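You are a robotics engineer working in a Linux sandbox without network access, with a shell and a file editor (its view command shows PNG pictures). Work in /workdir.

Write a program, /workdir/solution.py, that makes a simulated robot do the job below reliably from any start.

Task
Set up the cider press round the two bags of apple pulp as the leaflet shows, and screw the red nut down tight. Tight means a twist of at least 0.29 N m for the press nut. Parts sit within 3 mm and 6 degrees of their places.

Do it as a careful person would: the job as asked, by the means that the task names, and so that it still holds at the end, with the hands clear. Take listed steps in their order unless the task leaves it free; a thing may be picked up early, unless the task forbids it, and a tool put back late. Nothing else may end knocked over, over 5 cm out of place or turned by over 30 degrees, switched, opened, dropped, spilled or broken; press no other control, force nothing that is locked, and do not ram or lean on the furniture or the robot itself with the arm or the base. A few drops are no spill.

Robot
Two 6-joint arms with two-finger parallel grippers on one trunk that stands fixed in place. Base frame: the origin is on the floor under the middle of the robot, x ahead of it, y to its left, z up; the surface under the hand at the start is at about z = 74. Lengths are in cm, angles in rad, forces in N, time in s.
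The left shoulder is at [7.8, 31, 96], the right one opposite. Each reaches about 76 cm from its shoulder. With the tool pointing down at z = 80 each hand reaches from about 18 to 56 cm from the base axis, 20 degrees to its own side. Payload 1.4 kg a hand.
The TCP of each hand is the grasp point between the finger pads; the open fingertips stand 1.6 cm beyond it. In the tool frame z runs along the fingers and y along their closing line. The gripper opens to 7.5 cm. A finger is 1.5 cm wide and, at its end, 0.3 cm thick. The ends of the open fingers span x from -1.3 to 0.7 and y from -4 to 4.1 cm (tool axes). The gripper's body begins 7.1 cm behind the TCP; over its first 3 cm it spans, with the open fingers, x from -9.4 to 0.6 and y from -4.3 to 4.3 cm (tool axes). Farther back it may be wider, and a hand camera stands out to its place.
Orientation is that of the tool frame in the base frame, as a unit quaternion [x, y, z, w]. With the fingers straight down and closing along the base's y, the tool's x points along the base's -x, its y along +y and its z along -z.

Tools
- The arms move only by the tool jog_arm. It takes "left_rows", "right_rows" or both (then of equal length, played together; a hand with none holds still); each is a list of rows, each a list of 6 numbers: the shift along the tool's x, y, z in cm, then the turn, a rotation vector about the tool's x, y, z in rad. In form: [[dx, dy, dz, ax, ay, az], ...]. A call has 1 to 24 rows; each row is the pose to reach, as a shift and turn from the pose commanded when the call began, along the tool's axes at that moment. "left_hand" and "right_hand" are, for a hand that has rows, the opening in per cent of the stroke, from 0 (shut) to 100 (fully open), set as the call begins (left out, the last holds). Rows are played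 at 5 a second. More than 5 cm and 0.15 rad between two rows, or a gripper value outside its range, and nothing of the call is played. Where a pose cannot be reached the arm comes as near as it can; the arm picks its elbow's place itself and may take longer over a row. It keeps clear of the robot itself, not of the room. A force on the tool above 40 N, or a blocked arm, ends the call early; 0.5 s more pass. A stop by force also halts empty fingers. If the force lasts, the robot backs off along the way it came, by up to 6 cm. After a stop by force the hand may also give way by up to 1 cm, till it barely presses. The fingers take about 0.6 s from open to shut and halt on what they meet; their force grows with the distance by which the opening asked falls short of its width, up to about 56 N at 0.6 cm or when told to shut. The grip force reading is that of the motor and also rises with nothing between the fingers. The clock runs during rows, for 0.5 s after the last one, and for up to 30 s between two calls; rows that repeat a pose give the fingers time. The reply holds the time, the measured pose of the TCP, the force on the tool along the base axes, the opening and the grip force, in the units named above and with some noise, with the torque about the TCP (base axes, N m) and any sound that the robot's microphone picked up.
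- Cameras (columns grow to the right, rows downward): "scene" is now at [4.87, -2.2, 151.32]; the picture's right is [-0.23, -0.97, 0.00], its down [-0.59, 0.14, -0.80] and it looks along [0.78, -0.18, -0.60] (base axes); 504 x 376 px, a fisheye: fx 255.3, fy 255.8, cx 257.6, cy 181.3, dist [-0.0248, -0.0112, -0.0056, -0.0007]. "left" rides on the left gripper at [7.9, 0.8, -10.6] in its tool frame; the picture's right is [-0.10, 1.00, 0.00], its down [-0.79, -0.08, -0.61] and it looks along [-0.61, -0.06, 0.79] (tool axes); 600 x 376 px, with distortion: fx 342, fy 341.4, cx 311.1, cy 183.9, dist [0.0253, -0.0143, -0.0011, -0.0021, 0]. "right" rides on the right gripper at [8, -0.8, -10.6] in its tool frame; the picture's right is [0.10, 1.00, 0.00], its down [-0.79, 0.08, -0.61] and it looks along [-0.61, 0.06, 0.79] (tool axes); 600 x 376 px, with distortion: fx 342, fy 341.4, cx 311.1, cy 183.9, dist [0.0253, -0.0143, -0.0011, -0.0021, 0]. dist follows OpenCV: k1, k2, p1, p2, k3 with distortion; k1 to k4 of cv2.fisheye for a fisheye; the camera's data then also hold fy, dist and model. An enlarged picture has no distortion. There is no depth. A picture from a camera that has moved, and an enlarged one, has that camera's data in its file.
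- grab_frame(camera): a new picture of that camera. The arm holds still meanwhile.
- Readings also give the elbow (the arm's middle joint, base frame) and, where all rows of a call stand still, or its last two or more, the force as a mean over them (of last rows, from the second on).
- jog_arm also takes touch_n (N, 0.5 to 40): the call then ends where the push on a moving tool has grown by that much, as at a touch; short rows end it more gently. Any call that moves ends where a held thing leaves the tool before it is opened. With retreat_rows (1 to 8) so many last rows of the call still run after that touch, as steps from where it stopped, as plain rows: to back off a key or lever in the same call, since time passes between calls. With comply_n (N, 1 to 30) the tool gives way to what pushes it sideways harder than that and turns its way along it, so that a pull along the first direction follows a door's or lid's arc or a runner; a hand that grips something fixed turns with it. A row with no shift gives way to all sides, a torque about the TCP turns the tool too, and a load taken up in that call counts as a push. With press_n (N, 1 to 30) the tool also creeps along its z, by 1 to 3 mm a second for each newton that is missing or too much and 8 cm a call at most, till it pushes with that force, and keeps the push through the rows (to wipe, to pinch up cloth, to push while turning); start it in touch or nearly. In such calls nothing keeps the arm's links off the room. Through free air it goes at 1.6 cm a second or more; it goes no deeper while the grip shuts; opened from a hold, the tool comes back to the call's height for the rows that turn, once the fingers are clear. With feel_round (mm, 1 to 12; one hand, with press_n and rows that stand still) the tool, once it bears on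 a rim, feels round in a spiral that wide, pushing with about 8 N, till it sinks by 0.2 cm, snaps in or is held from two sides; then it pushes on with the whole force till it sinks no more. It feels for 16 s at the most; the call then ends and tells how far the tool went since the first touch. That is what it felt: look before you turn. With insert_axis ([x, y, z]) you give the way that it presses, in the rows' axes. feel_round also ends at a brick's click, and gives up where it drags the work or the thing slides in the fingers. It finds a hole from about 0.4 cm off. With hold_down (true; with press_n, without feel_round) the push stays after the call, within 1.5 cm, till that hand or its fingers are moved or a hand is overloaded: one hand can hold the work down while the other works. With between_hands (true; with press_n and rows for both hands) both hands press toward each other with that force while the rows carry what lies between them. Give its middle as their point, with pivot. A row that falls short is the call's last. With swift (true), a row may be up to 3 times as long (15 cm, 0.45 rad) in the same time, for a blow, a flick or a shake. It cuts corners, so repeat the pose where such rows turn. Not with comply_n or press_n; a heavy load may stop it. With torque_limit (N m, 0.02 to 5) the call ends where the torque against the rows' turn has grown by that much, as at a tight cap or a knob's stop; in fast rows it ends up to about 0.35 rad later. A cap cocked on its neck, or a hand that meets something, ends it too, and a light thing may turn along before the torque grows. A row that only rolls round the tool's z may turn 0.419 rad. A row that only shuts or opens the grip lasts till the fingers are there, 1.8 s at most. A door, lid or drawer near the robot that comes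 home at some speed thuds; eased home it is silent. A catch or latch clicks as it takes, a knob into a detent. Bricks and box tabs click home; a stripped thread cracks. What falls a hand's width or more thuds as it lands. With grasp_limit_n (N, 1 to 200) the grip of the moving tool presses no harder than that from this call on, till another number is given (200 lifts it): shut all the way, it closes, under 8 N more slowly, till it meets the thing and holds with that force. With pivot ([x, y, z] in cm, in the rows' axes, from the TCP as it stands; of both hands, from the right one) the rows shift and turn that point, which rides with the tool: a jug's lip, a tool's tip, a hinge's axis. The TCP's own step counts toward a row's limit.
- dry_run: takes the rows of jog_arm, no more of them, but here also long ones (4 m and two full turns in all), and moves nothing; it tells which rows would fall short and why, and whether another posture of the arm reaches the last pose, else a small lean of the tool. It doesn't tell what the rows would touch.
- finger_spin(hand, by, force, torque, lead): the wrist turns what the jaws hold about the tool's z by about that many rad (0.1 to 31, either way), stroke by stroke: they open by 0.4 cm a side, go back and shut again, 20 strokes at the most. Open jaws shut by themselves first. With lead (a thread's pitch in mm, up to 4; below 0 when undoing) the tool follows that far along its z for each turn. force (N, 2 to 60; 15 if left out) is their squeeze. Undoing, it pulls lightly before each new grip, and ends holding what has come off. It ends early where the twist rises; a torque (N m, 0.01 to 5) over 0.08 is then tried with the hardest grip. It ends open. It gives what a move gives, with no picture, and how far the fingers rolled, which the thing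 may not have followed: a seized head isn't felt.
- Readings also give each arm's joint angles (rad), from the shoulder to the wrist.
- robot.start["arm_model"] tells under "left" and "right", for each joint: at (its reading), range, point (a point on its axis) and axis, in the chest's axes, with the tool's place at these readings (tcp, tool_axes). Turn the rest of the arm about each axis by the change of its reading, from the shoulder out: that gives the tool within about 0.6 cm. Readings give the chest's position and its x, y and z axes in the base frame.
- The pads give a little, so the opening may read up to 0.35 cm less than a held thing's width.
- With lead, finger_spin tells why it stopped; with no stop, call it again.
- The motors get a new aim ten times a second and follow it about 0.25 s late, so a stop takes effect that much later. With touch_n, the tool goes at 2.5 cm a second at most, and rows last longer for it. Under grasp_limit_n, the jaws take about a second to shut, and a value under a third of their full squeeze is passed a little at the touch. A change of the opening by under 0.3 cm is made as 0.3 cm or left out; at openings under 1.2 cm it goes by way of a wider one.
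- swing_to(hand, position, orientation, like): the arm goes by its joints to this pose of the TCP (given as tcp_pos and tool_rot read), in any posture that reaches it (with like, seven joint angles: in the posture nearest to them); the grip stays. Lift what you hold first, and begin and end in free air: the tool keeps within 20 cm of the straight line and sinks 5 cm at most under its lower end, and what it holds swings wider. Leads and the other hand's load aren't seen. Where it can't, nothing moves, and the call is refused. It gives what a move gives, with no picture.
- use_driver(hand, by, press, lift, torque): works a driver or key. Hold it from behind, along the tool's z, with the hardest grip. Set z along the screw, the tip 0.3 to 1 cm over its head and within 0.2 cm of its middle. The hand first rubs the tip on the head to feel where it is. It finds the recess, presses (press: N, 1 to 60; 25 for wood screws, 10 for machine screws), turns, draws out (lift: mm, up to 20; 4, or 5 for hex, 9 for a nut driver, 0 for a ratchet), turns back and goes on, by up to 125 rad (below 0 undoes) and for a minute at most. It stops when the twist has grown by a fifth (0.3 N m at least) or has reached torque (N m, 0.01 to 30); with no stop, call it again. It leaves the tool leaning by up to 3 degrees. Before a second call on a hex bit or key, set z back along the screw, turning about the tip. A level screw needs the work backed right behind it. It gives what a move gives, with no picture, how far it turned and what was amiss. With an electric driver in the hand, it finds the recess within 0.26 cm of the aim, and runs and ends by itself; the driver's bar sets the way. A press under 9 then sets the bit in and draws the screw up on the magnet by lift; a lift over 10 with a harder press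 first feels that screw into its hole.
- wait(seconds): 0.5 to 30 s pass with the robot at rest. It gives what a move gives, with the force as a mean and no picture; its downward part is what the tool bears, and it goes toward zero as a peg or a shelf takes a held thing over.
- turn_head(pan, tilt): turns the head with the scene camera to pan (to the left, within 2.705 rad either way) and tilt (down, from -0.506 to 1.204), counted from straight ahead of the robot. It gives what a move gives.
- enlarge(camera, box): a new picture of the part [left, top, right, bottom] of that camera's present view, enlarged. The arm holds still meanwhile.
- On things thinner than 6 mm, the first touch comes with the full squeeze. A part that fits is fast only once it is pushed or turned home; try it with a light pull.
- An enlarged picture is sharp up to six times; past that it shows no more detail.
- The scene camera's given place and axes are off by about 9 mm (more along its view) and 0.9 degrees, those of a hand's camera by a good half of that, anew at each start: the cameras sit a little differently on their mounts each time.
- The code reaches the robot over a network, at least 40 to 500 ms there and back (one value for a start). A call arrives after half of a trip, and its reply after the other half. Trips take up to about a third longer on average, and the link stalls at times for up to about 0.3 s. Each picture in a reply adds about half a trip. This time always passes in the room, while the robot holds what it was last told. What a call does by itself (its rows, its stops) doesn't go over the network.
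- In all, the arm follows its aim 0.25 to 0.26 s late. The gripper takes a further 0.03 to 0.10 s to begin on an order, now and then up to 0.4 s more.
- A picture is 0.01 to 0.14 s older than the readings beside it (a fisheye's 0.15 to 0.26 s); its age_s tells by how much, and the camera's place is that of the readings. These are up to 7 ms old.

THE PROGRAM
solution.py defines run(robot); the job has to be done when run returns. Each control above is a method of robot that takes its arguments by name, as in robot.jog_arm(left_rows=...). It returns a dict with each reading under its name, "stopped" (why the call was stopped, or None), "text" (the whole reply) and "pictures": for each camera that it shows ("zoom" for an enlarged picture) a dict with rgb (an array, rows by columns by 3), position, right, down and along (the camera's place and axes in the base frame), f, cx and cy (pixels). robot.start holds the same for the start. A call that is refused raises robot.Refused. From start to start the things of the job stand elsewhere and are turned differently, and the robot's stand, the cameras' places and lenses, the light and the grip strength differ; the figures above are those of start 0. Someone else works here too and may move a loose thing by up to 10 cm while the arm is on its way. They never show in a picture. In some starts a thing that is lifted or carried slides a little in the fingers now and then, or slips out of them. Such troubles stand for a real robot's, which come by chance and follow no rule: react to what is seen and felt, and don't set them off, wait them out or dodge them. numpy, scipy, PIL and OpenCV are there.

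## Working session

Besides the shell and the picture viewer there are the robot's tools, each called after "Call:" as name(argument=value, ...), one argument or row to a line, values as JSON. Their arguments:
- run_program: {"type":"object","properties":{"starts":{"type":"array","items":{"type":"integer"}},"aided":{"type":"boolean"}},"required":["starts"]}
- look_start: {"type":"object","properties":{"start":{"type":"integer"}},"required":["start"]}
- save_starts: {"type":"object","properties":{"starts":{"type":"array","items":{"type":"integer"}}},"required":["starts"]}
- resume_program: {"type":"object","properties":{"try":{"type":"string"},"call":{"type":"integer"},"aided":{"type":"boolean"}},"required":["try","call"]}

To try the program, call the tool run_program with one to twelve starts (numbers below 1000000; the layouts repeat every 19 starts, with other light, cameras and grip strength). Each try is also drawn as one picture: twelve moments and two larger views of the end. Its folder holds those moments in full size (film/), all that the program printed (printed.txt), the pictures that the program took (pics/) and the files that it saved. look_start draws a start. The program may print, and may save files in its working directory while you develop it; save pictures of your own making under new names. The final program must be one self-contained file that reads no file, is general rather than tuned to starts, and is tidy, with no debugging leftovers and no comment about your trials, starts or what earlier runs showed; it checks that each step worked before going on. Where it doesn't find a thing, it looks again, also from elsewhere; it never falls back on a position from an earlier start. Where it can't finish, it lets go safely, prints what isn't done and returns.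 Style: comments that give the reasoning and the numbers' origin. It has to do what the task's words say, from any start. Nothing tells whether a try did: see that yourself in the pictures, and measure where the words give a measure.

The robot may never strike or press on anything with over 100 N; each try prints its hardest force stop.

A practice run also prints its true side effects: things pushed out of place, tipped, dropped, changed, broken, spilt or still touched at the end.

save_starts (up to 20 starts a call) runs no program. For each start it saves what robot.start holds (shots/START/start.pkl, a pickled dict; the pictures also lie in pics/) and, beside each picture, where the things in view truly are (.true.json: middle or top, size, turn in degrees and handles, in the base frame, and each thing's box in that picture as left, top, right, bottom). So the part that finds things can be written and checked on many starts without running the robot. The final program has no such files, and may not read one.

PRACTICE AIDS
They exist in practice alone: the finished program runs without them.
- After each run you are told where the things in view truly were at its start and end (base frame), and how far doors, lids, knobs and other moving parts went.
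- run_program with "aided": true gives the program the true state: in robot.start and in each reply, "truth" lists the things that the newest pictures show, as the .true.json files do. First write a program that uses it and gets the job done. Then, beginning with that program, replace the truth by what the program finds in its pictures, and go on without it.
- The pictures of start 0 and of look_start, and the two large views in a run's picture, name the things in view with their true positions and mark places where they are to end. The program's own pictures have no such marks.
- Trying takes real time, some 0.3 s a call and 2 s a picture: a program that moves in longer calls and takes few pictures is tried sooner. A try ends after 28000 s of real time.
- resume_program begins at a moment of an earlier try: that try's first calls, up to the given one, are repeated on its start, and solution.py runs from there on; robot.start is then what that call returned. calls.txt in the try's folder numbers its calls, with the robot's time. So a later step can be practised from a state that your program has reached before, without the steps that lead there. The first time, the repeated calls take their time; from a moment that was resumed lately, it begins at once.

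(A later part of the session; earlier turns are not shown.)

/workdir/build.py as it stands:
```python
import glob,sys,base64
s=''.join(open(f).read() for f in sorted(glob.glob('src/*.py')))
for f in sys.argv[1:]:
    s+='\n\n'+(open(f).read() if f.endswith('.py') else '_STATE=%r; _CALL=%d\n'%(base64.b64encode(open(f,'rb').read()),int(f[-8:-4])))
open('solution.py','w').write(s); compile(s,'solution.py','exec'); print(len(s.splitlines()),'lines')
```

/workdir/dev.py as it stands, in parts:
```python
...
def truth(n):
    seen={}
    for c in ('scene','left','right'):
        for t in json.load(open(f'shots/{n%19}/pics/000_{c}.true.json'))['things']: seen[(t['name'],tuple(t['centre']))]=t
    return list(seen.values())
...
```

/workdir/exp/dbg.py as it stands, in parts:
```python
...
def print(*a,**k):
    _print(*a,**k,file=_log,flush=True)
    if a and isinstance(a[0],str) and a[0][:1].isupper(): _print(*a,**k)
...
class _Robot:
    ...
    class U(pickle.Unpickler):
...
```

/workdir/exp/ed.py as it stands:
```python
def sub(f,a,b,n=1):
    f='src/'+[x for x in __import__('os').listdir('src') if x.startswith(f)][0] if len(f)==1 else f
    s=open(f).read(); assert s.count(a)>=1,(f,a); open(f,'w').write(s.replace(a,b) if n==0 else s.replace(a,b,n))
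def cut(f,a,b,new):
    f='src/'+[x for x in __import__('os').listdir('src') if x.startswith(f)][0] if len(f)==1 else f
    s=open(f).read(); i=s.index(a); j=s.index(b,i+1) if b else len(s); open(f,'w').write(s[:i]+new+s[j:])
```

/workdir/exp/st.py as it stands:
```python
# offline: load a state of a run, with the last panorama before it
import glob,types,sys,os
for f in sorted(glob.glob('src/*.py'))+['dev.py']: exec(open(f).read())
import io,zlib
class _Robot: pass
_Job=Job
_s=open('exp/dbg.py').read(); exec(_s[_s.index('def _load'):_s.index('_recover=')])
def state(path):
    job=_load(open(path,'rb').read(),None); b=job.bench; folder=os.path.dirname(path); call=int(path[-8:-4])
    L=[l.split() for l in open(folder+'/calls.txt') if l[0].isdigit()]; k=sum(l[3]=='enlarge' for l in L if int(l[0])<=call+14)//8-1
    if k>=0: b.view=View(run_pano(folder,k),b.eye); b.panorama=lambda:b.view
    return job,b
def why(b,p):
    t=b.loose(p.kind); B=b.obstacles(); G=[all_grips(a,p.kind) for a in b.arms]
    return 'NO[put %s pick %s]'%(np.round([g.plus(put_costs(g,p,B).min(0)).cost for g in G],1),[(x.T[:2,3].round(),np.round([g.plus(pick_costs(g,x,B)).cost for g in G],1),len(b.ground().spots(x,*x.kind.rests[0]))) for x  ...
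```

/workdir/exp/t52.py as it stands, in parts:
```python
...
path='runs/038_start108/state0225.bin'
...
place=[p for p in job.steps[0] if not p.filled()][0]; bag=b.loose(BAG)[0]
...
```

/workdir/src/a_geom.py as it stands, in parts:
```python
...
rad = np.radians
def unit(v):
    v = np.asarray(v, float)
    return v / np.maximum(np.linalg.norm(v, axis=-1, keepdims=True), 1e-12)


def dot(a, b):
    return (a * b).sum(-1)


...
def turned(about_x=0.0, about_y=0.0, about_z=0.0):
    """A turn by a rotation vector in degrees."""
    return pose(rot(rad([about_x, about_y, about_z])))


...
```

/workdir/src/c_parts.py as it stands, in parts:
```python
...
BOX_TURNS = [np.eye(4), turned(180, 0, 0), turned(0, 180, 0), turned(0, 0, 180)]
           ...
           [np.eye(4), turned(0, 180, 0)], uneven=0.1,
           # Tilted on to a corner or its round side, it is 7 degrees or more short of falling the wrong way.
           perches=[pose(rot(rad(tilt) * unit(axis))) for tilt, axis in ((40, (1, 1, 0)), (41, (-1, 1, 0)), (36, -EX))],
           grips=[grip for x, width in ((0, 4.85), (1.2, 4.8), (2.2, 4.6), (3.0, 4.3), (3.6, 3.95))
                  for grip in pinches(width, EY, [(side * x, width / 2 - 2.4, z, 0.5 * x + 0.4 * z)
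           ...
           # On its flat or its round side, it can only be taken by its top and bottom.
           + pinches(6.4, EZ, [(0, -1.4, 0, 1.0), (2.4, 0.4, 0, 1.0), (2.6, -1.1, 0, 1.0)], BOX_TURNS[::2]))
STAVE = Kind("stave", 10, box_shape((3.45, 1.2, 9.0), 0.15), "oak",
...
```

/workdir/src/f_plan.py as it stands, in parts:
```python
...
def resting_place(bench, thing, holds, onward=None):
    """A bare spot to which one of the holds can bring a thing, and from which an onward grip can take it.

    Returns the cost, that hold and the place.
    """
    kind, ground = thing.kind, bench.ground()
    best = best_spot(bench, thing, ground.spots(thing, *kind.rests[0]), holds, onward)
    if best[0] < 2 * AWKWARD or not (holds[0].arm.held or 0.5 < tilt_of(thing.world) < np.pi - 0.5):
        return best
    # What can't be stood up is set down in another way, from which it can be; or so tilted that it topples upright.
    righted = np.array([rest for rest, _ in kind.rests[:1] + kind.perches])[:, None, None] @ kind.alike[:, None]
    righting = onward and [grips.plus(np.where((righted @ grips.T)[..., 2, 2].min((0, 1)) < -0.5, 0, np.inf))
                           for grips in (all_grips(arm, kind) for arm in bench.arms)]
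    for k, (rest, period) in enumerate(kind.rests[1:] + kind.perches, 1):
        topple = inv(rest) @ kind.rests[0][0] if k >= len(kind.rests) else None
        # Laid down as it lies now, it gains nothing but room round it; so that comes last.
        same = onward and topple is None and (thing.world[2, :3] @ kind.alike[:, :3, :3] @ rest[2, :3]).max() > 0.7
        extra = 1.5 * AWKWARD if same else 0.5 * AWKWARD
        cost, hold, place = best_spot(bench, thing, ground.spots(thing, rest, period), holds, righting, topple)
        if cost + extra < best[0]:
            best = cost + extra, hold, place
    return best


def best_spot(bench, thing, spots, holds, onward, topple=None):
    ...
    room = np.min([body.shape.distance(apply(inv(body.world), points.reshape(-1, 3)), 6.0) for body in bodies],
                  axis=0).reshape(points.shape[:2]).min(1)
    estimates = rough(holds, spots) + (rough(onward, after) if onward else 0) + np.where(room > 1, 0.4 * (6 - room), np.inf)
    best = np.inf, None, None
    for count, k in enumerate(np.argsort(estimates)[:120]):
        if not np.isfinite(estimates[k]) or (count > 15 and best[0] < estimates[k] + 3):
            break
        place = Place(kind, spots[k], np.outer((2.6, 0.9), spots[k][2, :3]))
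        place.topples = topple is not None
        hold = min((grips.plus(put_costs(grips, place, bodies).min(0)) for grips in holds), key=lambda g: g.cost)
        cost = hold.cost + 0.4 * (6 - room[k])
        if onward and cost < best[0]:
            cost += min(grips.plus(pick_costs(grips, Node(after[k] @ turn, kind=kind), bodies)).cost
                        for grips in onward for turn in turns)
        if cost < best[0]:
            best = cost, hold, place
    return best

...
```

```bash
cd /workdir; d=$(ls -d runs/* | tail -1); echo $d; grep -v " lag " $d/log.txt | cut -c1-200 | head -70
```

```text
runs/040_start108
  !! call 227 grab_frame ['taken']
== recover 227
  !! call 228 enlarge ['4.36 times; it has an f, cx and cy of its own']
  L1 c235 survey 20 things 3s pan [ 45.84 -14.94] -94.2 weak []
== state 235 prepare () real 10 cpu 4
== state 235 fill bag real 10 cpu 4
plan bag right 34.1 19.0 False [51.99  1.88 77.56] -> [67.05 -6.28 77.53] False
  !! call 236 jog_arm []
  L2 c241 t605 r 0.95 0.89 hand [-0.17 -0.14  0.08  0.1  -0.04  0.04] bag [-0.03 -0.16  0.07 -0.37  1.12 -0.09] [0.17 0.11 0.07]
  L3 c244 t610 r 0.93 0.81 hand [-0.03  0.01  0.01  0.04 -0.01  0.06] bag [-0.12 -0.02 -0.04 -0.26  0.34 -0.41] [0.14 0.08 0.05]
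Trouble: the fingers didn't close on the bag
== recover 256
  L4 c268 survey 20 things 161s pan [ 45.83 -14.93] -94.2 weak []
  L5 c271 t684 l 0.00 0.78 hand [-0.31 -0.23  0.02  0.12 -0.19  0.35]
   choose bag 3 [46.98  1.81 80.67] tilt 83 -> [49.11  1.75 78.05] tilt 113
  L6 c271 t684 l 0.96 0.79 hand [-0.06 -0.05  0.01 -0.04  0.04  0.07] bag [-0.11 -0.05  0.03  0.19  1.49 -1.23] [0.13 0.15 0.14]
plan bag right 16.2 8.0 False [49.22  1.69 78.08] -> [65.05 -2.28 78.18] False
  L7 c277 t732 r 0.88 0.55 hand [-0.01 -0.02  0.02  0.05 -0.02 -0.02] bag [ 0.27  0.27  0.12  0.45 -1.09 -1.23] [0.13 0.09 0.06]
plan bag right 21.1 12.7 False [48.95  1.71 77.79] -> [65.05 -2.28 77.53] False
  L8 c281 t766 r 0.97 0.64 hand [ 0.06  0.02  0.08  0.03  0.06 -0.13] bag [-0.21 -0.03  0.09 -0.16 -0.36 -0.15] [0.11 0.08 0.06]
  L9 c283 t770 r 0.97 0.62 hand [ 0.02  0.03  0.02  0.04  0.04 -0.04] bag [0.05 0.05 0.   0.02 0.32 0.2 ] [0.1  0.06 0.05]
   gripped 6.46 of 6.40 lean 27 [ 0.02  0.    0.19  0.   -0.61  0.  ]
  L10 c300 t798 r 0.64 0.64 hand [ 0.13 -0.14  0.07  0.1   0.13  0.06] bag [ 0.06 -0.08 -0.11  0.26 -0.08 -0.66] [0.1  0.04 0.03]
  L11 c308 t809 r 0.62 0.62 hand [ 0.03 -0.04  0.04  0.06  0.07  0.01] bag [-0.01  0.   -0.   -0.13 -0.12  0.15] [0.09 0.04 0.03]
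   lower -> 1.24 (end -0.70 entry -inf) [ 0.04 -0.03 -1.24 -0.26  0.74 -0.06] [-1.5 -1.2  5.8]
  L12 c333 t838 r 0.65 0.65 hand [ 0.03 -0.05  0.06  0.09  0.08  0.  ] bag [ 0.01 -0.01 -0.01 -0.08  0.12 -0.22] [0.09 0.04 0.03]
   lower -> 1.12 (end -0.70 entry -inf) [-0.02 -0.02 -1.12 -0.46 -0.41 -0.27] [-1.9 -1.3  5.8]
  L13 c357 t865 r 0.67 0.67 hand [-0.04 -0.02  0.01  0.01 -0.06  0.04] bag [ 0.01  0.01  0.   -0.15 -0.06  0.  ] [0.1  0.04 0.03]
   lower -> 0.95 (end -0.70 entry -inf) [-0.31 -0.08 -0.95 -0.87  0.86 -0.37] [-2.5 -2.8  7.9]
  L14 c380 t893 r 0.53 0.53 hand [-0.01  0.04  0.05  0.03  0.03  0.  ] bag [ 0.   -0.09 -0.    0.09 -0.31 -2.42] [0.1  0.04 0.03]
   choose bag 25 [65.13 -2.36 78.67] tilt 143 -> [65.95 -1.67 77.56] tilt 139
  L15 c380 t893 r 0.89 0.89 hand [-0.01  0.03  0.04  0.04  0.08 -0.03] bag [ 0.03 -0.04 -0.01  0.36  0.04 -0.36] [0.06 0.06 0.02]
   lower -> 0.23 (end -0.70 entry -inf) [-0.16 -0.26 -0.23 -1.24  1.39 -0.29] [ 2.5 -0.4  1.2]
  L16 c412 survey 20 things 232s pan [ 45.82 -14.96] -94.3 weak []
   rests [ 0.  0.  0.  0. -0. -0.]
  placed bag 0.00 cm 0.0 deg
plan bag right 24.8 4.8 True [65.83  0.95 76.48] -> None False
  L17 c419 t991 r 0.91 0.77 hand [-0.16  0.07 -0.06 -0.11 -0.01  0.1 ] bag [ 0.43 -0.1   0.25  2.27  1.3  -2.53] [0.15 0.09 0.09]
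plan bag right 25.0 5.0 True [65.36  0.76 76.56] -> None False
  L18 c425 t1029 r 0.91 0.71 hand [-0.03  0.   -0.02  0.01 -0.01 -0.01] bag [-0.03  0.03 -0.02 -0.05 -0.56  0.11] [0.14 0.06 0.09]
  L19 c427 t1033 r 0.90 0.58 hand [ 0.03  0.09 -0.18 -0.09  0.06 -0.04] bag [-0.21  0.06 -0.05  0.17 -0.01  0.04] [0.1  0.05 0.08]
   gripped 6.88 of 6.35 lean 49 [-0.05  0.   -0.01 -0.    0.1   0.  ]
   choose bag 31 [62.63  0.32 76.45] tilt 87 -> [62.87  0.39 76.62] tilt 88
  L20 c434 t1042 r 0.91 0.91 hand [ 0.03  0.07 -0.05  0.01  0.01  0.02] bag [-0.06  0.02  0.05 -0.23  0.28 -0.46] [0.04 0.02 0.03]
plan bag right 21.7 11.4 False [ 22.62 -46.38 100.4 ] -> [ 68.05 -24.28  76.45] False
  L21 c452 t1109 r 0.90 0.69 hand [-0.01 -0.05 -0.07 -0.07 -0.06  0.12] bag [-0.    0.03 -0.04 -0.19  0.26  0.45] [0.03 0.02 0.02]
  L22 c456 t1113 r 0.89 0.98 hand [ 0.    0.   -0.01 -0.06  0.04  0.02] bag [-0.01  0.01 -0.01 -0.03 -0.07  0.01] [0.03 0.02 0.02]
   lower -> -0.15 (end -0.70 entry -inf) [-0.07  0.06  0.15 -0.1  -0.2  -0.04] [-4.4 -0.1 -0.8]
  L23 c475 t1138 r 0.82 0.96 hand [ 0.03  0.05  0.01 -0.01 -0.11 -0.22] bag [ 0.04 -0.08  0.18 -0.14  0.66 -0.78] [0.07 0.07 0.05]
   rests [-0.04 -0.08 -0.18  0.14  0.66  0.78]
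  placed bag 0.12 cm 1.0 deg
plan bag right 12.1 3.7 False [ 68.05 -24.46  76.53] -> [64.05 -1.28 78.18] False
  L24 c490 t1194 r 0.73 0.98 hand [-0.09 -0.04 -0.04  0.    0.01  0.08] bag [ 0.07 -0.04 -0.37  0.02 -0.31  0.02] [0.11 0.07 0.08]
  L25 c492 t1197 r 0.75 0.95 hand [ 0.02  0.01 -0.    0.02 -0.04 -0.02] bag [ 0.04 -0.02  0.06 -0.1  -0.27 -0.28] [0.09 0.06 0.07]
   gripped 6.49 of 6.40 lean 29 [-0.29  0.   -0.25  0.   -0.31  0.  ]
  L26 c512 t1231 r 0.93 0.93 hand [-0.07  0.   -0.07  0.03 -0.04 -0.02] bag [-0.05  0.05 -0.06 -0.16  1.33  0.95] [0.06 0.03 0.02]
  L27 c519 t1240 r 0.94 0.63 hand [-0.03 -0.    0.07  0.09  0.    0.07] bag [-0.03  0.01 -0.   -0.04  0.1  -0.03] [0.05 0.03 0.02]
   lower -> 0.39 (end -0.70 entry -inf) [-0.95 -0.35 -0.39 -1.    1.51 -0.5 ] [-0.6 -1.2  2.1]
  L28 c552 survey 20 things 223s pan [ 45.82 -14.95] -94.2 weak []
   rests [ 0.  0.  0.  0. -0. -0.]
  placed bag 0.00 cm 0.0 deg
plan bag right 12.2 4.6 False [66.09  0.8  78.44] -> [ 66.05 -24.28  79.56] False
  L29 c558 t1327 r 0.51 0.87 hand [ 0.04  0.08 -0.01 -0.05 -0.02 -0.05] bag [-1.27 -1.24  0.08 -0.77 -0.28  3.06] [0.4  0.11 0.13]
Trouble: the bag isn't where it was seen
Giving up: the bag isn't where it was seen
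Not done: 1 x bag not in place; 10 x stave not in place; 1 x hoop not in place; 2 x half board not in place; 2 x block not in place; 1 x drilled block not in place; 1 x washer not in place; 1 x nut no
  L30 c570 survey 20 things 234s pan [ 45.82 -14.95] -94.2 weak []
true (0, 0, 'bag') [-0.11  0.2   0.02] 0 1.0
Off: ba0.23
End calls 570 real 1813 cpu 1161
```

```bash
cd /workdir && python3 - <<'EOF'
import json
last=None
for l in open('runs/040_start108/truth.txt'):
    c,T=json.loads(l)
    for t in T:
        if t['name']=='pulp bag' and t['centre'][2]<79.9 :
            s=(t['centre'],t['yaw'],t['tilt'])
            if s!=last: print(c,*s)
            last=s
EOF
grep " lag " runs/040_start108/log.txt | tail -12; sed -n '519,545p' runs/040_start108/calls.txt | tr '\n' ';'; python3 - <<'EOF'
import cv2,numpy as np
a=cv2.imread('/workdir/runs/040_start108/L027.jpg'); b=cv2.imread('/workdir/runs/040_start108/L029.jpg'); c=cv2.imread('/workdir/runs/040_start108/L028.jpg')[100:400,700:1200]
b=b[:,:900]; c=cv2.resize(c,(a.shape[1]-900,564))
cv2.imwrite('/workdir/pics/m.jpg',np.vstack([a,np.hstack([b,c])]))
EOF
```

```text
227 [51.6, 1.7, 77.4] -10.0 61
245 [51.9, 1.6, 77.5] -7.0 61
246 [52.4, 1.5, 77.6] -3.0 63
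247 [52.3, 1.5, 77.6] -3.0 62
253 [51.8, 2.2, 77.7] 16.0 58
254 [50.8, 2.0, 77.4] 6.0 63
255 [50.3, 1.8, 77.3] 8.0 65
256 [49.4, 1.6, 77.2] -1.0 68
257 [49.3, 1.5, 77.2] -4.0 67
289 [48.6, 0.9, 77.3] -3.0 76
292 [64.4, -2.6, 78.5] -24.0 46
294 [65.2, -1.9, 79.5] -24.0 43
295 [65.3, -1.9, 79.7] -24.0 42
298 [65.4, -1.9, 78.5] -24.0 42
301 [65.9, -1.7, 78.0] -25.0 41
302 [65.9, -1.7, 78.0] -25.0 40
303 [65.9, -1.7, 78.0] -25.0 41
305 [65.9, -1.7, 78.0] -25.0 42
306 [65.8, -1.7, 78.0] -25.0 42
309 [65.8, -1.8, 78.0] -25.0 42
311 [65.7, -1.9, 78.0] -25.0 42
318 [65.6, -1.9, 78.0] -25.0 42
325 [65.6, -2.0, 78.0] -25.0 42
326 [65.6, -2.0, 77.9] -25.0 42
351 [65.6, -2.0, 77.9] -25.0 41
352 [65.6, -2.1, 77.9] -24.0 41
353 [65.6, -2.1, 77.9] -24.0 42
358 [65.6, -2.0, 77.9] -24.0 42
360 [65.6, -2.1, 77.9] -24.0 41
363 [65.6, -2.0, 77.9] -24.0 42
366 [65.6, -2.0, 77.9] -23.0 41
370 [65.7, -2.0, 77.9] -22.0 41
371 [65.7, -2.0, 77.9] -22.0 40
372 [65.7, -2.0, 77.9] -21.0 40
374 [65.8, -2.0, 77.9] -20.0 39
375 [65.8, -2.0, 77.9] -20.0 40
376 [65.7, -2.0, 77.9] -20.0 40
377 [65.7, -2.0, 77.9] -21.0 41
378 [65.5, -2.1, 77.9] -21.0 41
381 [63.0, -4.0, 77.9] -12.0 33
382 [63.0, -3.8, 77.9] -15.0 36
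383 [64.0, -2.7, 77.8] -16.0 37
384 [64.1, -2.7, 77.8] -16.0 37
385 [64.0, -2.8, 77.8] -16.0 37
386 [64.3, -2.8, 77.9] -16.0 37
387 [64.4, -2.8, 78.0] -16.0 37
388 [64.3, -2.8, 77.9] -16.0 36
389 [64.2, -2.8, 77.9] -16.0 36
392 [64.2, -2.9, 77.9] -16.0 36
393 [64.2, -2.8, 77.9] -16.0 36
394 [64.3, -2.8, 77.9] -16.0 35
397 [64.4, -2.8, 77.9] -16.0 35
398 [64.4, -2.7, 77.9] -16.0 34
399 [65.4, 0.3, 76.4] -10.0 90
431 [65.3, 0.3, 76.4] -10.0 90
432 [62.6, -0.3, 76.5] -10.0 92
435 [61.4, -1.0, 79.5] -10.0 95
448 [66.1, -25.6, 77.5] 13.0 90
449 [67.3, -25.0, 78.6] 14.0 90
450 [67.6, -25.0, 78.7] 14.0 90
452 [67.6, -24.9, 78.7] 14.0 90
453 [67.7, -24.8, 77.3] 14.0 90
454 [67.5, -24.8, 77.0] 14.0 90
460 [67.4, -24.8, 76.8] 14.0 90
462 [67.6, -24.8, 77.2] 14.0 90
464 [67.4, -24.8, 76.9] 14.0 90
467 [67.4, -24.8, 76.4] 14.0 90
468 [67.5, -24.8, 76.4] 14.0 90
469 [67.6, -24.8, 76.4] 14.0 90
501 [67.6, -24.7, 76.4] 13.0 90
502 [66.1, -24.7, 76.7] 13.0 90
503 [64.9, -24.8, 76.5] 13.0 89
505 [63.6, -3.0, 78.4] -13.0 45
506 [63.1, -2.1, 78.7] -12.0 44
508 [63.7, -1.6, 79.2] -10.0 42
509 [63.8, -1.6, 79.3] -10.0 42
510 [63.8, -1.6, 79.4] -10.0 42
513 [63.8, -1.4, 78.4] -8.0 40
514 [63.7, -1.4, 78.4] -8.0 40
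517 [63.7, -1.5, 78.4] -8.0 41
521 [63.6, -1.5, 78.4] -8.0 41
525 [63.6, -1.6, 78.4] -8.0 41
526 [63.5, -1.6, 78.4] -8.0 41
527 [63.5, -1.7, 78.4] -9.0 41
528 [63.7, -1.6, 78.4] -9.0 41
529 [63.7, -1.7, 78.4] -9.0 42
530 [63.8, -1.7, 78.4] -9.0 41
531 [63.9, -1.6, 78.4] -9.0 41
532 [64.1, -1.5, 78.4] -9.0 41
533 [64.2, -1.5, 78.4] -9.0 40
534 [64.3, -1.5, 78.4] -8.0 40
535 [64.3, -1.4, 78.4] -8.0 40
536 [64.5, -1.4, 78.4] -8.0 39
537 [64.6, -1.4, 78.4] -8.0 39
538 [64.8, -1.4, 78.4] -8.0 40
539 [64.0, 1.3, 77.1] -15.0 71
540 [64.1, 1.3, 77.1] -14.0 72
     -1.43 0.23 lag 1.66 [-0.16 -0.26] [ 2.5 -0.4  1.2] 
     0.20 -0.11 lag -0.30 [0.07 0.08] [-3.1 -0.6 -1.9] 
     -0.05 -0.12 lag -0.07 [-0.05  0.06] [-0.6  0.1 -1.6] 
     -0.30 -0.15 lag 0.15 [-0.07  0.06] [-4.4 -0.1 -0.8] 
     0.27 0.46 lag 0.19 [-0.11  0.08] [-1.3  0.3 -1.3] 
     0.02 0.45 lag 0.43 [-0.24  0.02] [-2.2 -0.1 -1.5] 
     -0.23 0.46 lag 0.69 [-0.48 -0.08] [-1.8  0.4  0.1] 
     -0.48 0.41 lag 0.89 [-0.5  -0.09] [-4.1 -1.7 -0.1] 
     -0.73 0.46 lag 1.19 [-0.63 -0.19] [ 0.   0.5 -0.7] 
     -0.98 0.39 lag 1.37 [-0.67 -0.28] [-3.9 -1.1  0.7] 
     -1.23 0.38 lag 1.61 [-0.89 -0.34] [-2.1 -0.7  1. ] 
     -1.48 0.39 lag 1.87 [-0.95 -0.35] [-0.6 -1.2  2.1] 
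519 1240.5 s enlarge;520 1242.7 s jog_arm;521 1243.7 s jog_arm;522 1244.7 s jog_arm;523 1245.8 s jog_arm;524 1246.7 s jog_arm;525 1247.7 s jog_arm;526 1248.9 s jog_arm;527 1250.1 s jog_arm;528 1251.3 s jog_arm;529 1252.5 s jog_arm;530 1254.1 s jog_arm;531 1255.2 s jog_arm;532 1256.5 s jog_arm;533 1257.7 s jog_arm;534 1258.9 s jog_arm;535 1260.1 s jog_arm;536 1261.3 s jog_arm;537 1262.5 s jog_arm;538 1264.8 s jog_arm;539 1266.2 s jog_arm;540 1268.6 s jog_arm;541 1271.1 s jog_arm;542 1273.0 s jog_arm;543 1276.8 s jog_arm;544 1280.6 s jog_arm;545 1280.8 s enlarge;
```

View /workdir/pics/m.jpg

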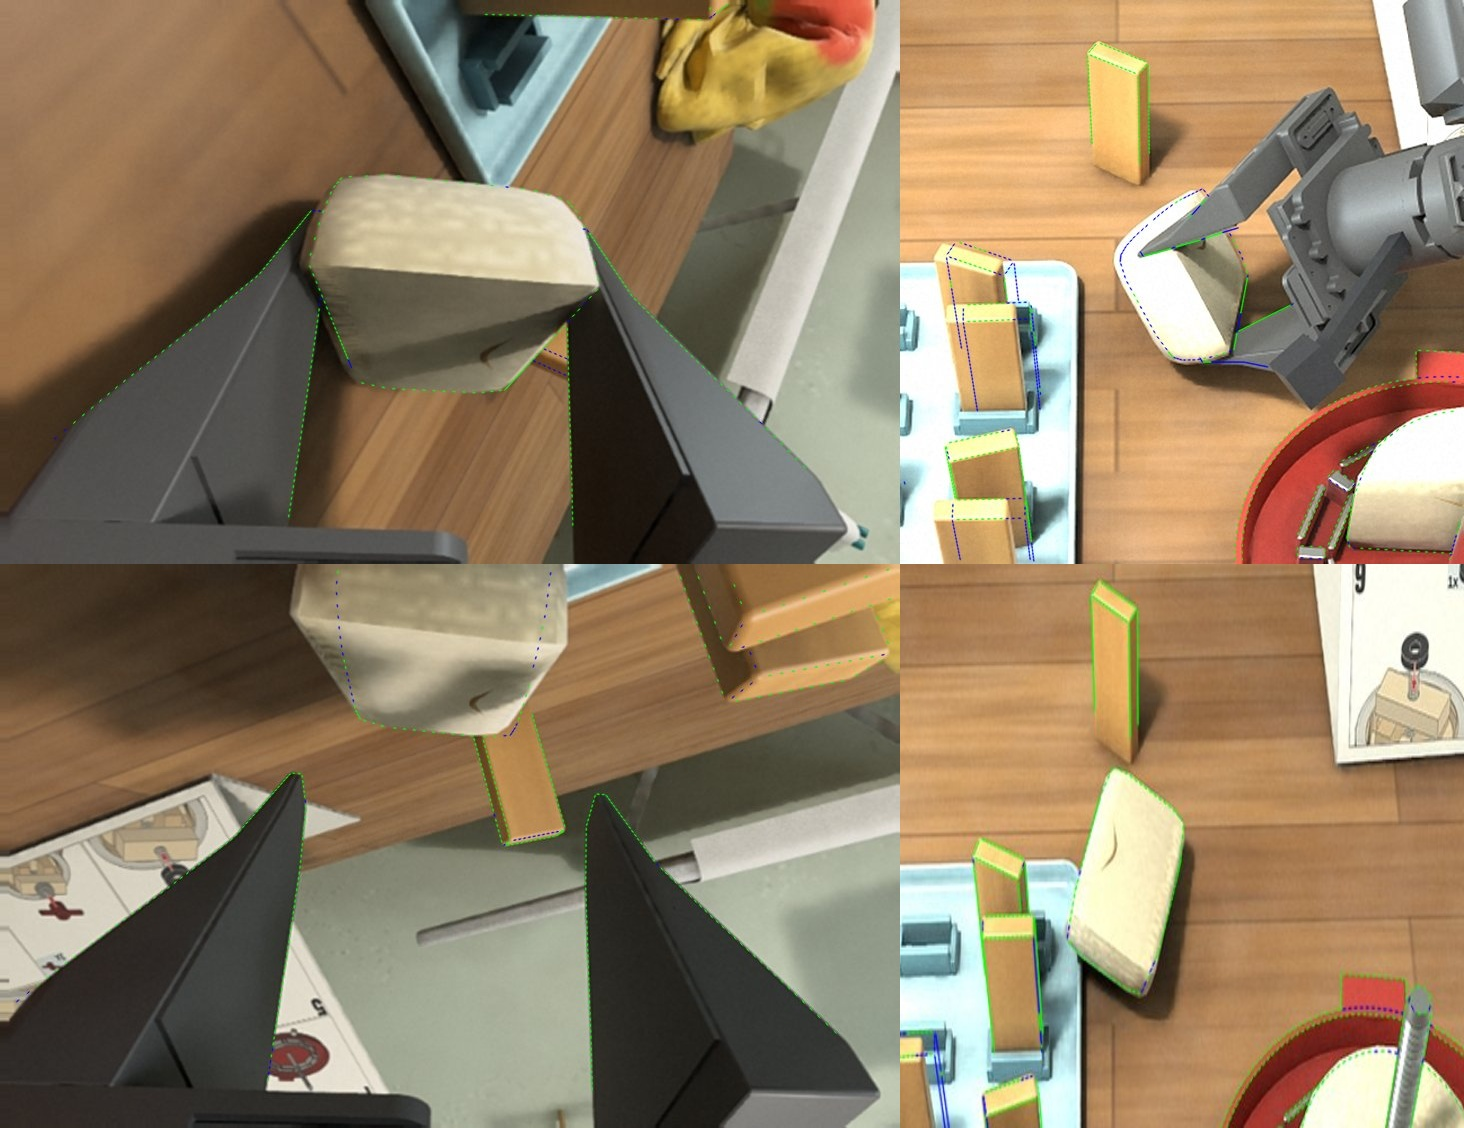

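```bash
cd /workdir && cat > exp/t56.py <<'EOF'
exec(open('exp/st.py').read())
np.set_printoptions(precision=2,suppress=True,linewidth=190)
rings=[]
for z,r,chord in ((0,4.2,2.2),(0.45,5.62,1.12),(1.45,5.82,1.0),(5.0,5.85,0.98),(6.2,5.7,1.13),(6.5,4.2,2.2)):
    a=np.linspace(np.arcsin(chord/r),np.pi-np.arcsin(chord/r),41); rings.append(np.c_[0.985*r*np.cos(a),r*np.sin(a)-3.4,np.full(41,z-3.25)])
V=np.vstack(rings); C=np.array([0,-0.37,0])
def up(phi,th): return np.stack([-np.sin(th)*np.cos(phi),-np.sin(th)*np.sin(phi),np.cos(th)+0*phi],-1)
def free(u):
    for i in range(600):
        c=unit(u+0.01*np.array([[0,0,0]]+[[np.cos(a),np.sin(a),b] for a in np.arange(0,6.28,.5) for b in(-1,0,1)])); h=c@C-(c@V.T).min(1); k=h.argmin()
        if k==0: break
        u=c[k]
    return np.degrees(np.arccos(u[2]))
def hung(pad,phi,th):
    # the pad point keeps its height; roll along the contact constraint
    u=up(phi,th); H=u@pad-(V@u).min()
    def at(p):
        t=rad(np.arange(0,95,.25)); U=up(p,t); h=U@pad-(U@V.T).min(1); k=np.argmax(h>=H)
        return (U[k],U[k]@(C-pad)) if h[k]>=H else (None,-9)
    u,e=at(phi)
    for i in range(100):
        o=[(at(phi+d),phi+d) for d in (-.06,.06,-.12,.12)]; (u2,e2),p2=min(o,key=lambda x:x[0][1])
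        if e2>=e: break
        if u2 is None: return 99,99,99
        u,e,phi=u2,e2,p2
    return round(np.degrees(phi)),round(np.degrees(np.arccos(u[2]))),round(free(u))
for pad in [(-2.4,0.4),(-2.6,-0.4),(-2.6,-1.1),(-1.5,1.0),(0,-1.4),(0,1.2)]:
    print('pad',pad)
    for phi in (-90,-60,-40,-20,0,20,40,60,90):
        if np.dot([np.cos(rad(phi)),np.sin(rad(phi))],np.array(pad)-C[:2])>0: continue
        print('   ',phi,[hung(np.r_[pad,-3.2],rad(phi),rad(th)) for th in (24,30,36,42)])
EOF
export OMP_NUM_THREADS=1 OPENBLAS_NUM_THREADS=1; python3 exp/t56.py
```

```text
pad (-2.4, 0.4)
    -90 [(-90, 24, 24), (-90, 30, 30), (-90, 36, 36), (-90, 42, 90)]
    -60 [(-91, 60, 89), (-91, 87, 90), (99, 99, 99), (99, 99, 99)]
    -40 [(-92, 86, 90), (99, 99, 99), (99, 99, 99), (99, 99, 99)]
    -20 [(99, 99, 99), (99, 99, 99), (99, 99, 99), (99, 99, 99)]
    0 [(99, 99, 99), (99, 99, 99), (99, 99, 99), (99, 99, 99)]
    20 [(85, 90, 90), (99, 99, 99), (99, 99, 99), (99, 99, 99)]
    40 [(98, 88, 90), (88, 90, 90), (78, 90, 90), (71, 90, 89)]
    60 [(43, 18, 0), (108, 88, 89), (98, 90, 89), (91, 90, 89)]
pad (-2.6, -0.4)
    -60 [(-91, 86, 90), (99, 99, 99), (99, 99, 99), (99, 99, 99)]
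    -40 [(99, 99, 99), (99, 99, 99), (99, 99, 99), (99, 99, 99)]
    -20 [(87, 90, 90), (73, 90, 90), (99, 99, 99), (99, 99, 99)]
    0 [(89, 90, 90), (99, 99, 99), (99, 99, 99), (99, 99, 99)]
    20 [(99, 90, 89), (85, 91, 90), (72, 90, 90), (99, 99, 99)]
    40 [(116, 88, 90), (98, 90, 90), (88, 91, 90), (78, 90, 90)]
    60 [(57, 23, 0), (112, 81, 89), (105, 88, 89), (94, 88, 90)]
    90 [(73, 18, 0), (59, 18, 0), (56, 21, 0), (118, 68, 89)]
pad (-2.6, -1.1)
    -60 [(-91, 94, 90), (99, 99, 99), (99, 99, 99), (99, 99, 99)]
    -40 [(118, 86, 90), (101, 90, 90), (99, 99, 99), (99, 99, 99)]
    -20 [(107, 90, 90), (90, 91, 89), (99, 99, 99), (99, 99, 99)]
    0 [(107, 90, 90), (86, 88, 90), (99, 99, 99), (99, 99, 99)]
    20 [(116, 89, 89), (96, 89, 89), (82, 90, 90), (99, 99, 99)]
    40 [(123, 77, 90), (112, 90, 90), (95, 88, 89), (85, 90, 90)]
    60 [(77, 30, 0), (125, 79, 90), (115, 88, 89), (105, 90, 89)]
    90 [(66, 18, 0), (62, 21, 0), (73, 28, 0), (93, 44, 90)]
pad (-1.5, 1.0)
    -90 [(-90, 24, 24), (-90, 30, 30), (-90, 36, 36), (-90, 42, 90)]
    -60 [(-91, 48, 90), (-91, 63, 90), (-91, 87, 90), (99, 99, 99)]
    -40 [(-92, 58, 90), (-92, 84, 90), (99, 99, 99), (99, 99, 99)]
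    -20 [(-89, 59, 90), (-89, 87, 90), (99, 99, 99), (99, 99, 99)]
    0 [(-89, 53, 90), (99, 99, 99), (99, 99, 99), (99, 99, 99)]
    20 [(78, 90, 90), (68, 91, 89), (99, 99, 99), (99, 99, 99)]
    40 [(-91, 28, 26), (85, 90, 89), (74, 90, 90), (68, 90, 90)]
pad (0, -1.4)
    0 [(89, 37, 0), (89, 47, 90), (89, 58, 89), (89, 73, 90)]
    20 [(89, 33, 0), (89, 41, 0), (89, 50, 89), (89, 61, 89)]
    40 [(92, 29, 0), (92, 36, 0), (92, 44, 89), (92, 51, 89)]
    60 [(91, 26, 0), (91, 32, 0), (91, 39, 0), (91, 45, 90)]
    90 [(90, 24, 0), (90, 30, 0), (90, 36, 0), (90, 42, 0)]
pad (0, 1.2)
    -90 [(-90, 24, 24), (-90, 30, 30), (-90, 36, 36), (-90, 42, 90)]
    -60 [(-91, 40, 90), (-91, 51, 89), (-91, 64, 89), (-91, 84, 90)]
    -40 [(-92, 44, 90), (-92, 58, 90), (-92, 77, 89), (-92, 92, 90)]
    -20 [(-89, 44, 90), (-89, 57, 90), (-89, 75, 90), (-89, 92, 90)]
    0 [(-89, 38, 38), (-89, 48, 90), (-89, 60, 90), (99, 99, 99)]
```

```bash
cd /workdir && python3 - <<'EOF'
import sys; sys.path.insert(0,'exp')
from ed import *
cut('c','           # Tilted on to a corner','           grips=[grip for x, width','''           # By its shape, it falls the wrong way from 34 degrees towards its flat side, and from 43 towards its round one.
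           perches=[turned(27, 0, 0), turned(-34, 0, 0)],
''')
sub('c','[(0, -1.4, 0, 1.0), (2.4, 0.4, 0, 1.0), (2.6, -1.1, 0, 1.0)], BOX_TURNS[::2]))','[(0, -1.4, 0, 1.0), (0, 1.6, 0, 1.0), (2.4, 0.4, 0, 2.0), (-2.4, 0.4, 0, 2.0)]))')
sub('f','.min((0, 1)) < -0.5, 0','.min((0, 1)) < -0.42, 0')
sub('f','''        place.topples = topple is not None
''','''        if topple is not None:      # a hand that low can't keep the usual margin to the table
            place.topples, place.drop = True, 0.8
''')
EOF
export OMP_NUM_THREADS=1 OPENBLAS_NUM_THREADS=1; timeout 200 python3 exp/t52.py | sed 's/np.float64//g;s/array//g' | head -7; python3 build.py exp/dbg.py; cp -r src data/src_041
```

```text
[(inf), (5.854264545077544)]
cost 23.1 right False ((6.4), ([ 0.24,  0.45, -0.86])) (([ 70.05, -12.28,  77.52]), ([ 0.  , -0.56,  0.83]), True, False) 28s
(58, -1) 0 90 cost 20.3 right False ((6.4), ([ 0.5 , -0.  , -0.87])) (([ 69.05, -21.28,  77.53]), ([0.  , 0.45, 0.89]), True, False) 26s
(58, -1) 70 90 cost 21.3 right False ((6.4), ([ 0.17,  0.47, -0.87])) (([ 69.05, -20.28,  77.53]), ([0.  , 0.45, 0.89]), True, False) 23s
(40, 0) 20 -90 cost 16.6 left False ((6.4), ([ 0.47,  0.17, -0.87])) (([68.05, -9.28, 77.52]), ([ 0.  , -0.56,  0.83]), True, False) 30s
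(58, -1) 120 -90 cost 23.8 right True ((6.587846334077782), ([ 0.24,  0.1 , -0.97])) None 27s
(50, 24) 30 90 cost 17.0 left False ((6.4), ([ 0.09,  0.05, -0.99])) (([38.05, -1.28, 77.53]), ([0.  , 0.45, 0.89]), True, False) 21s
2841 lines
```

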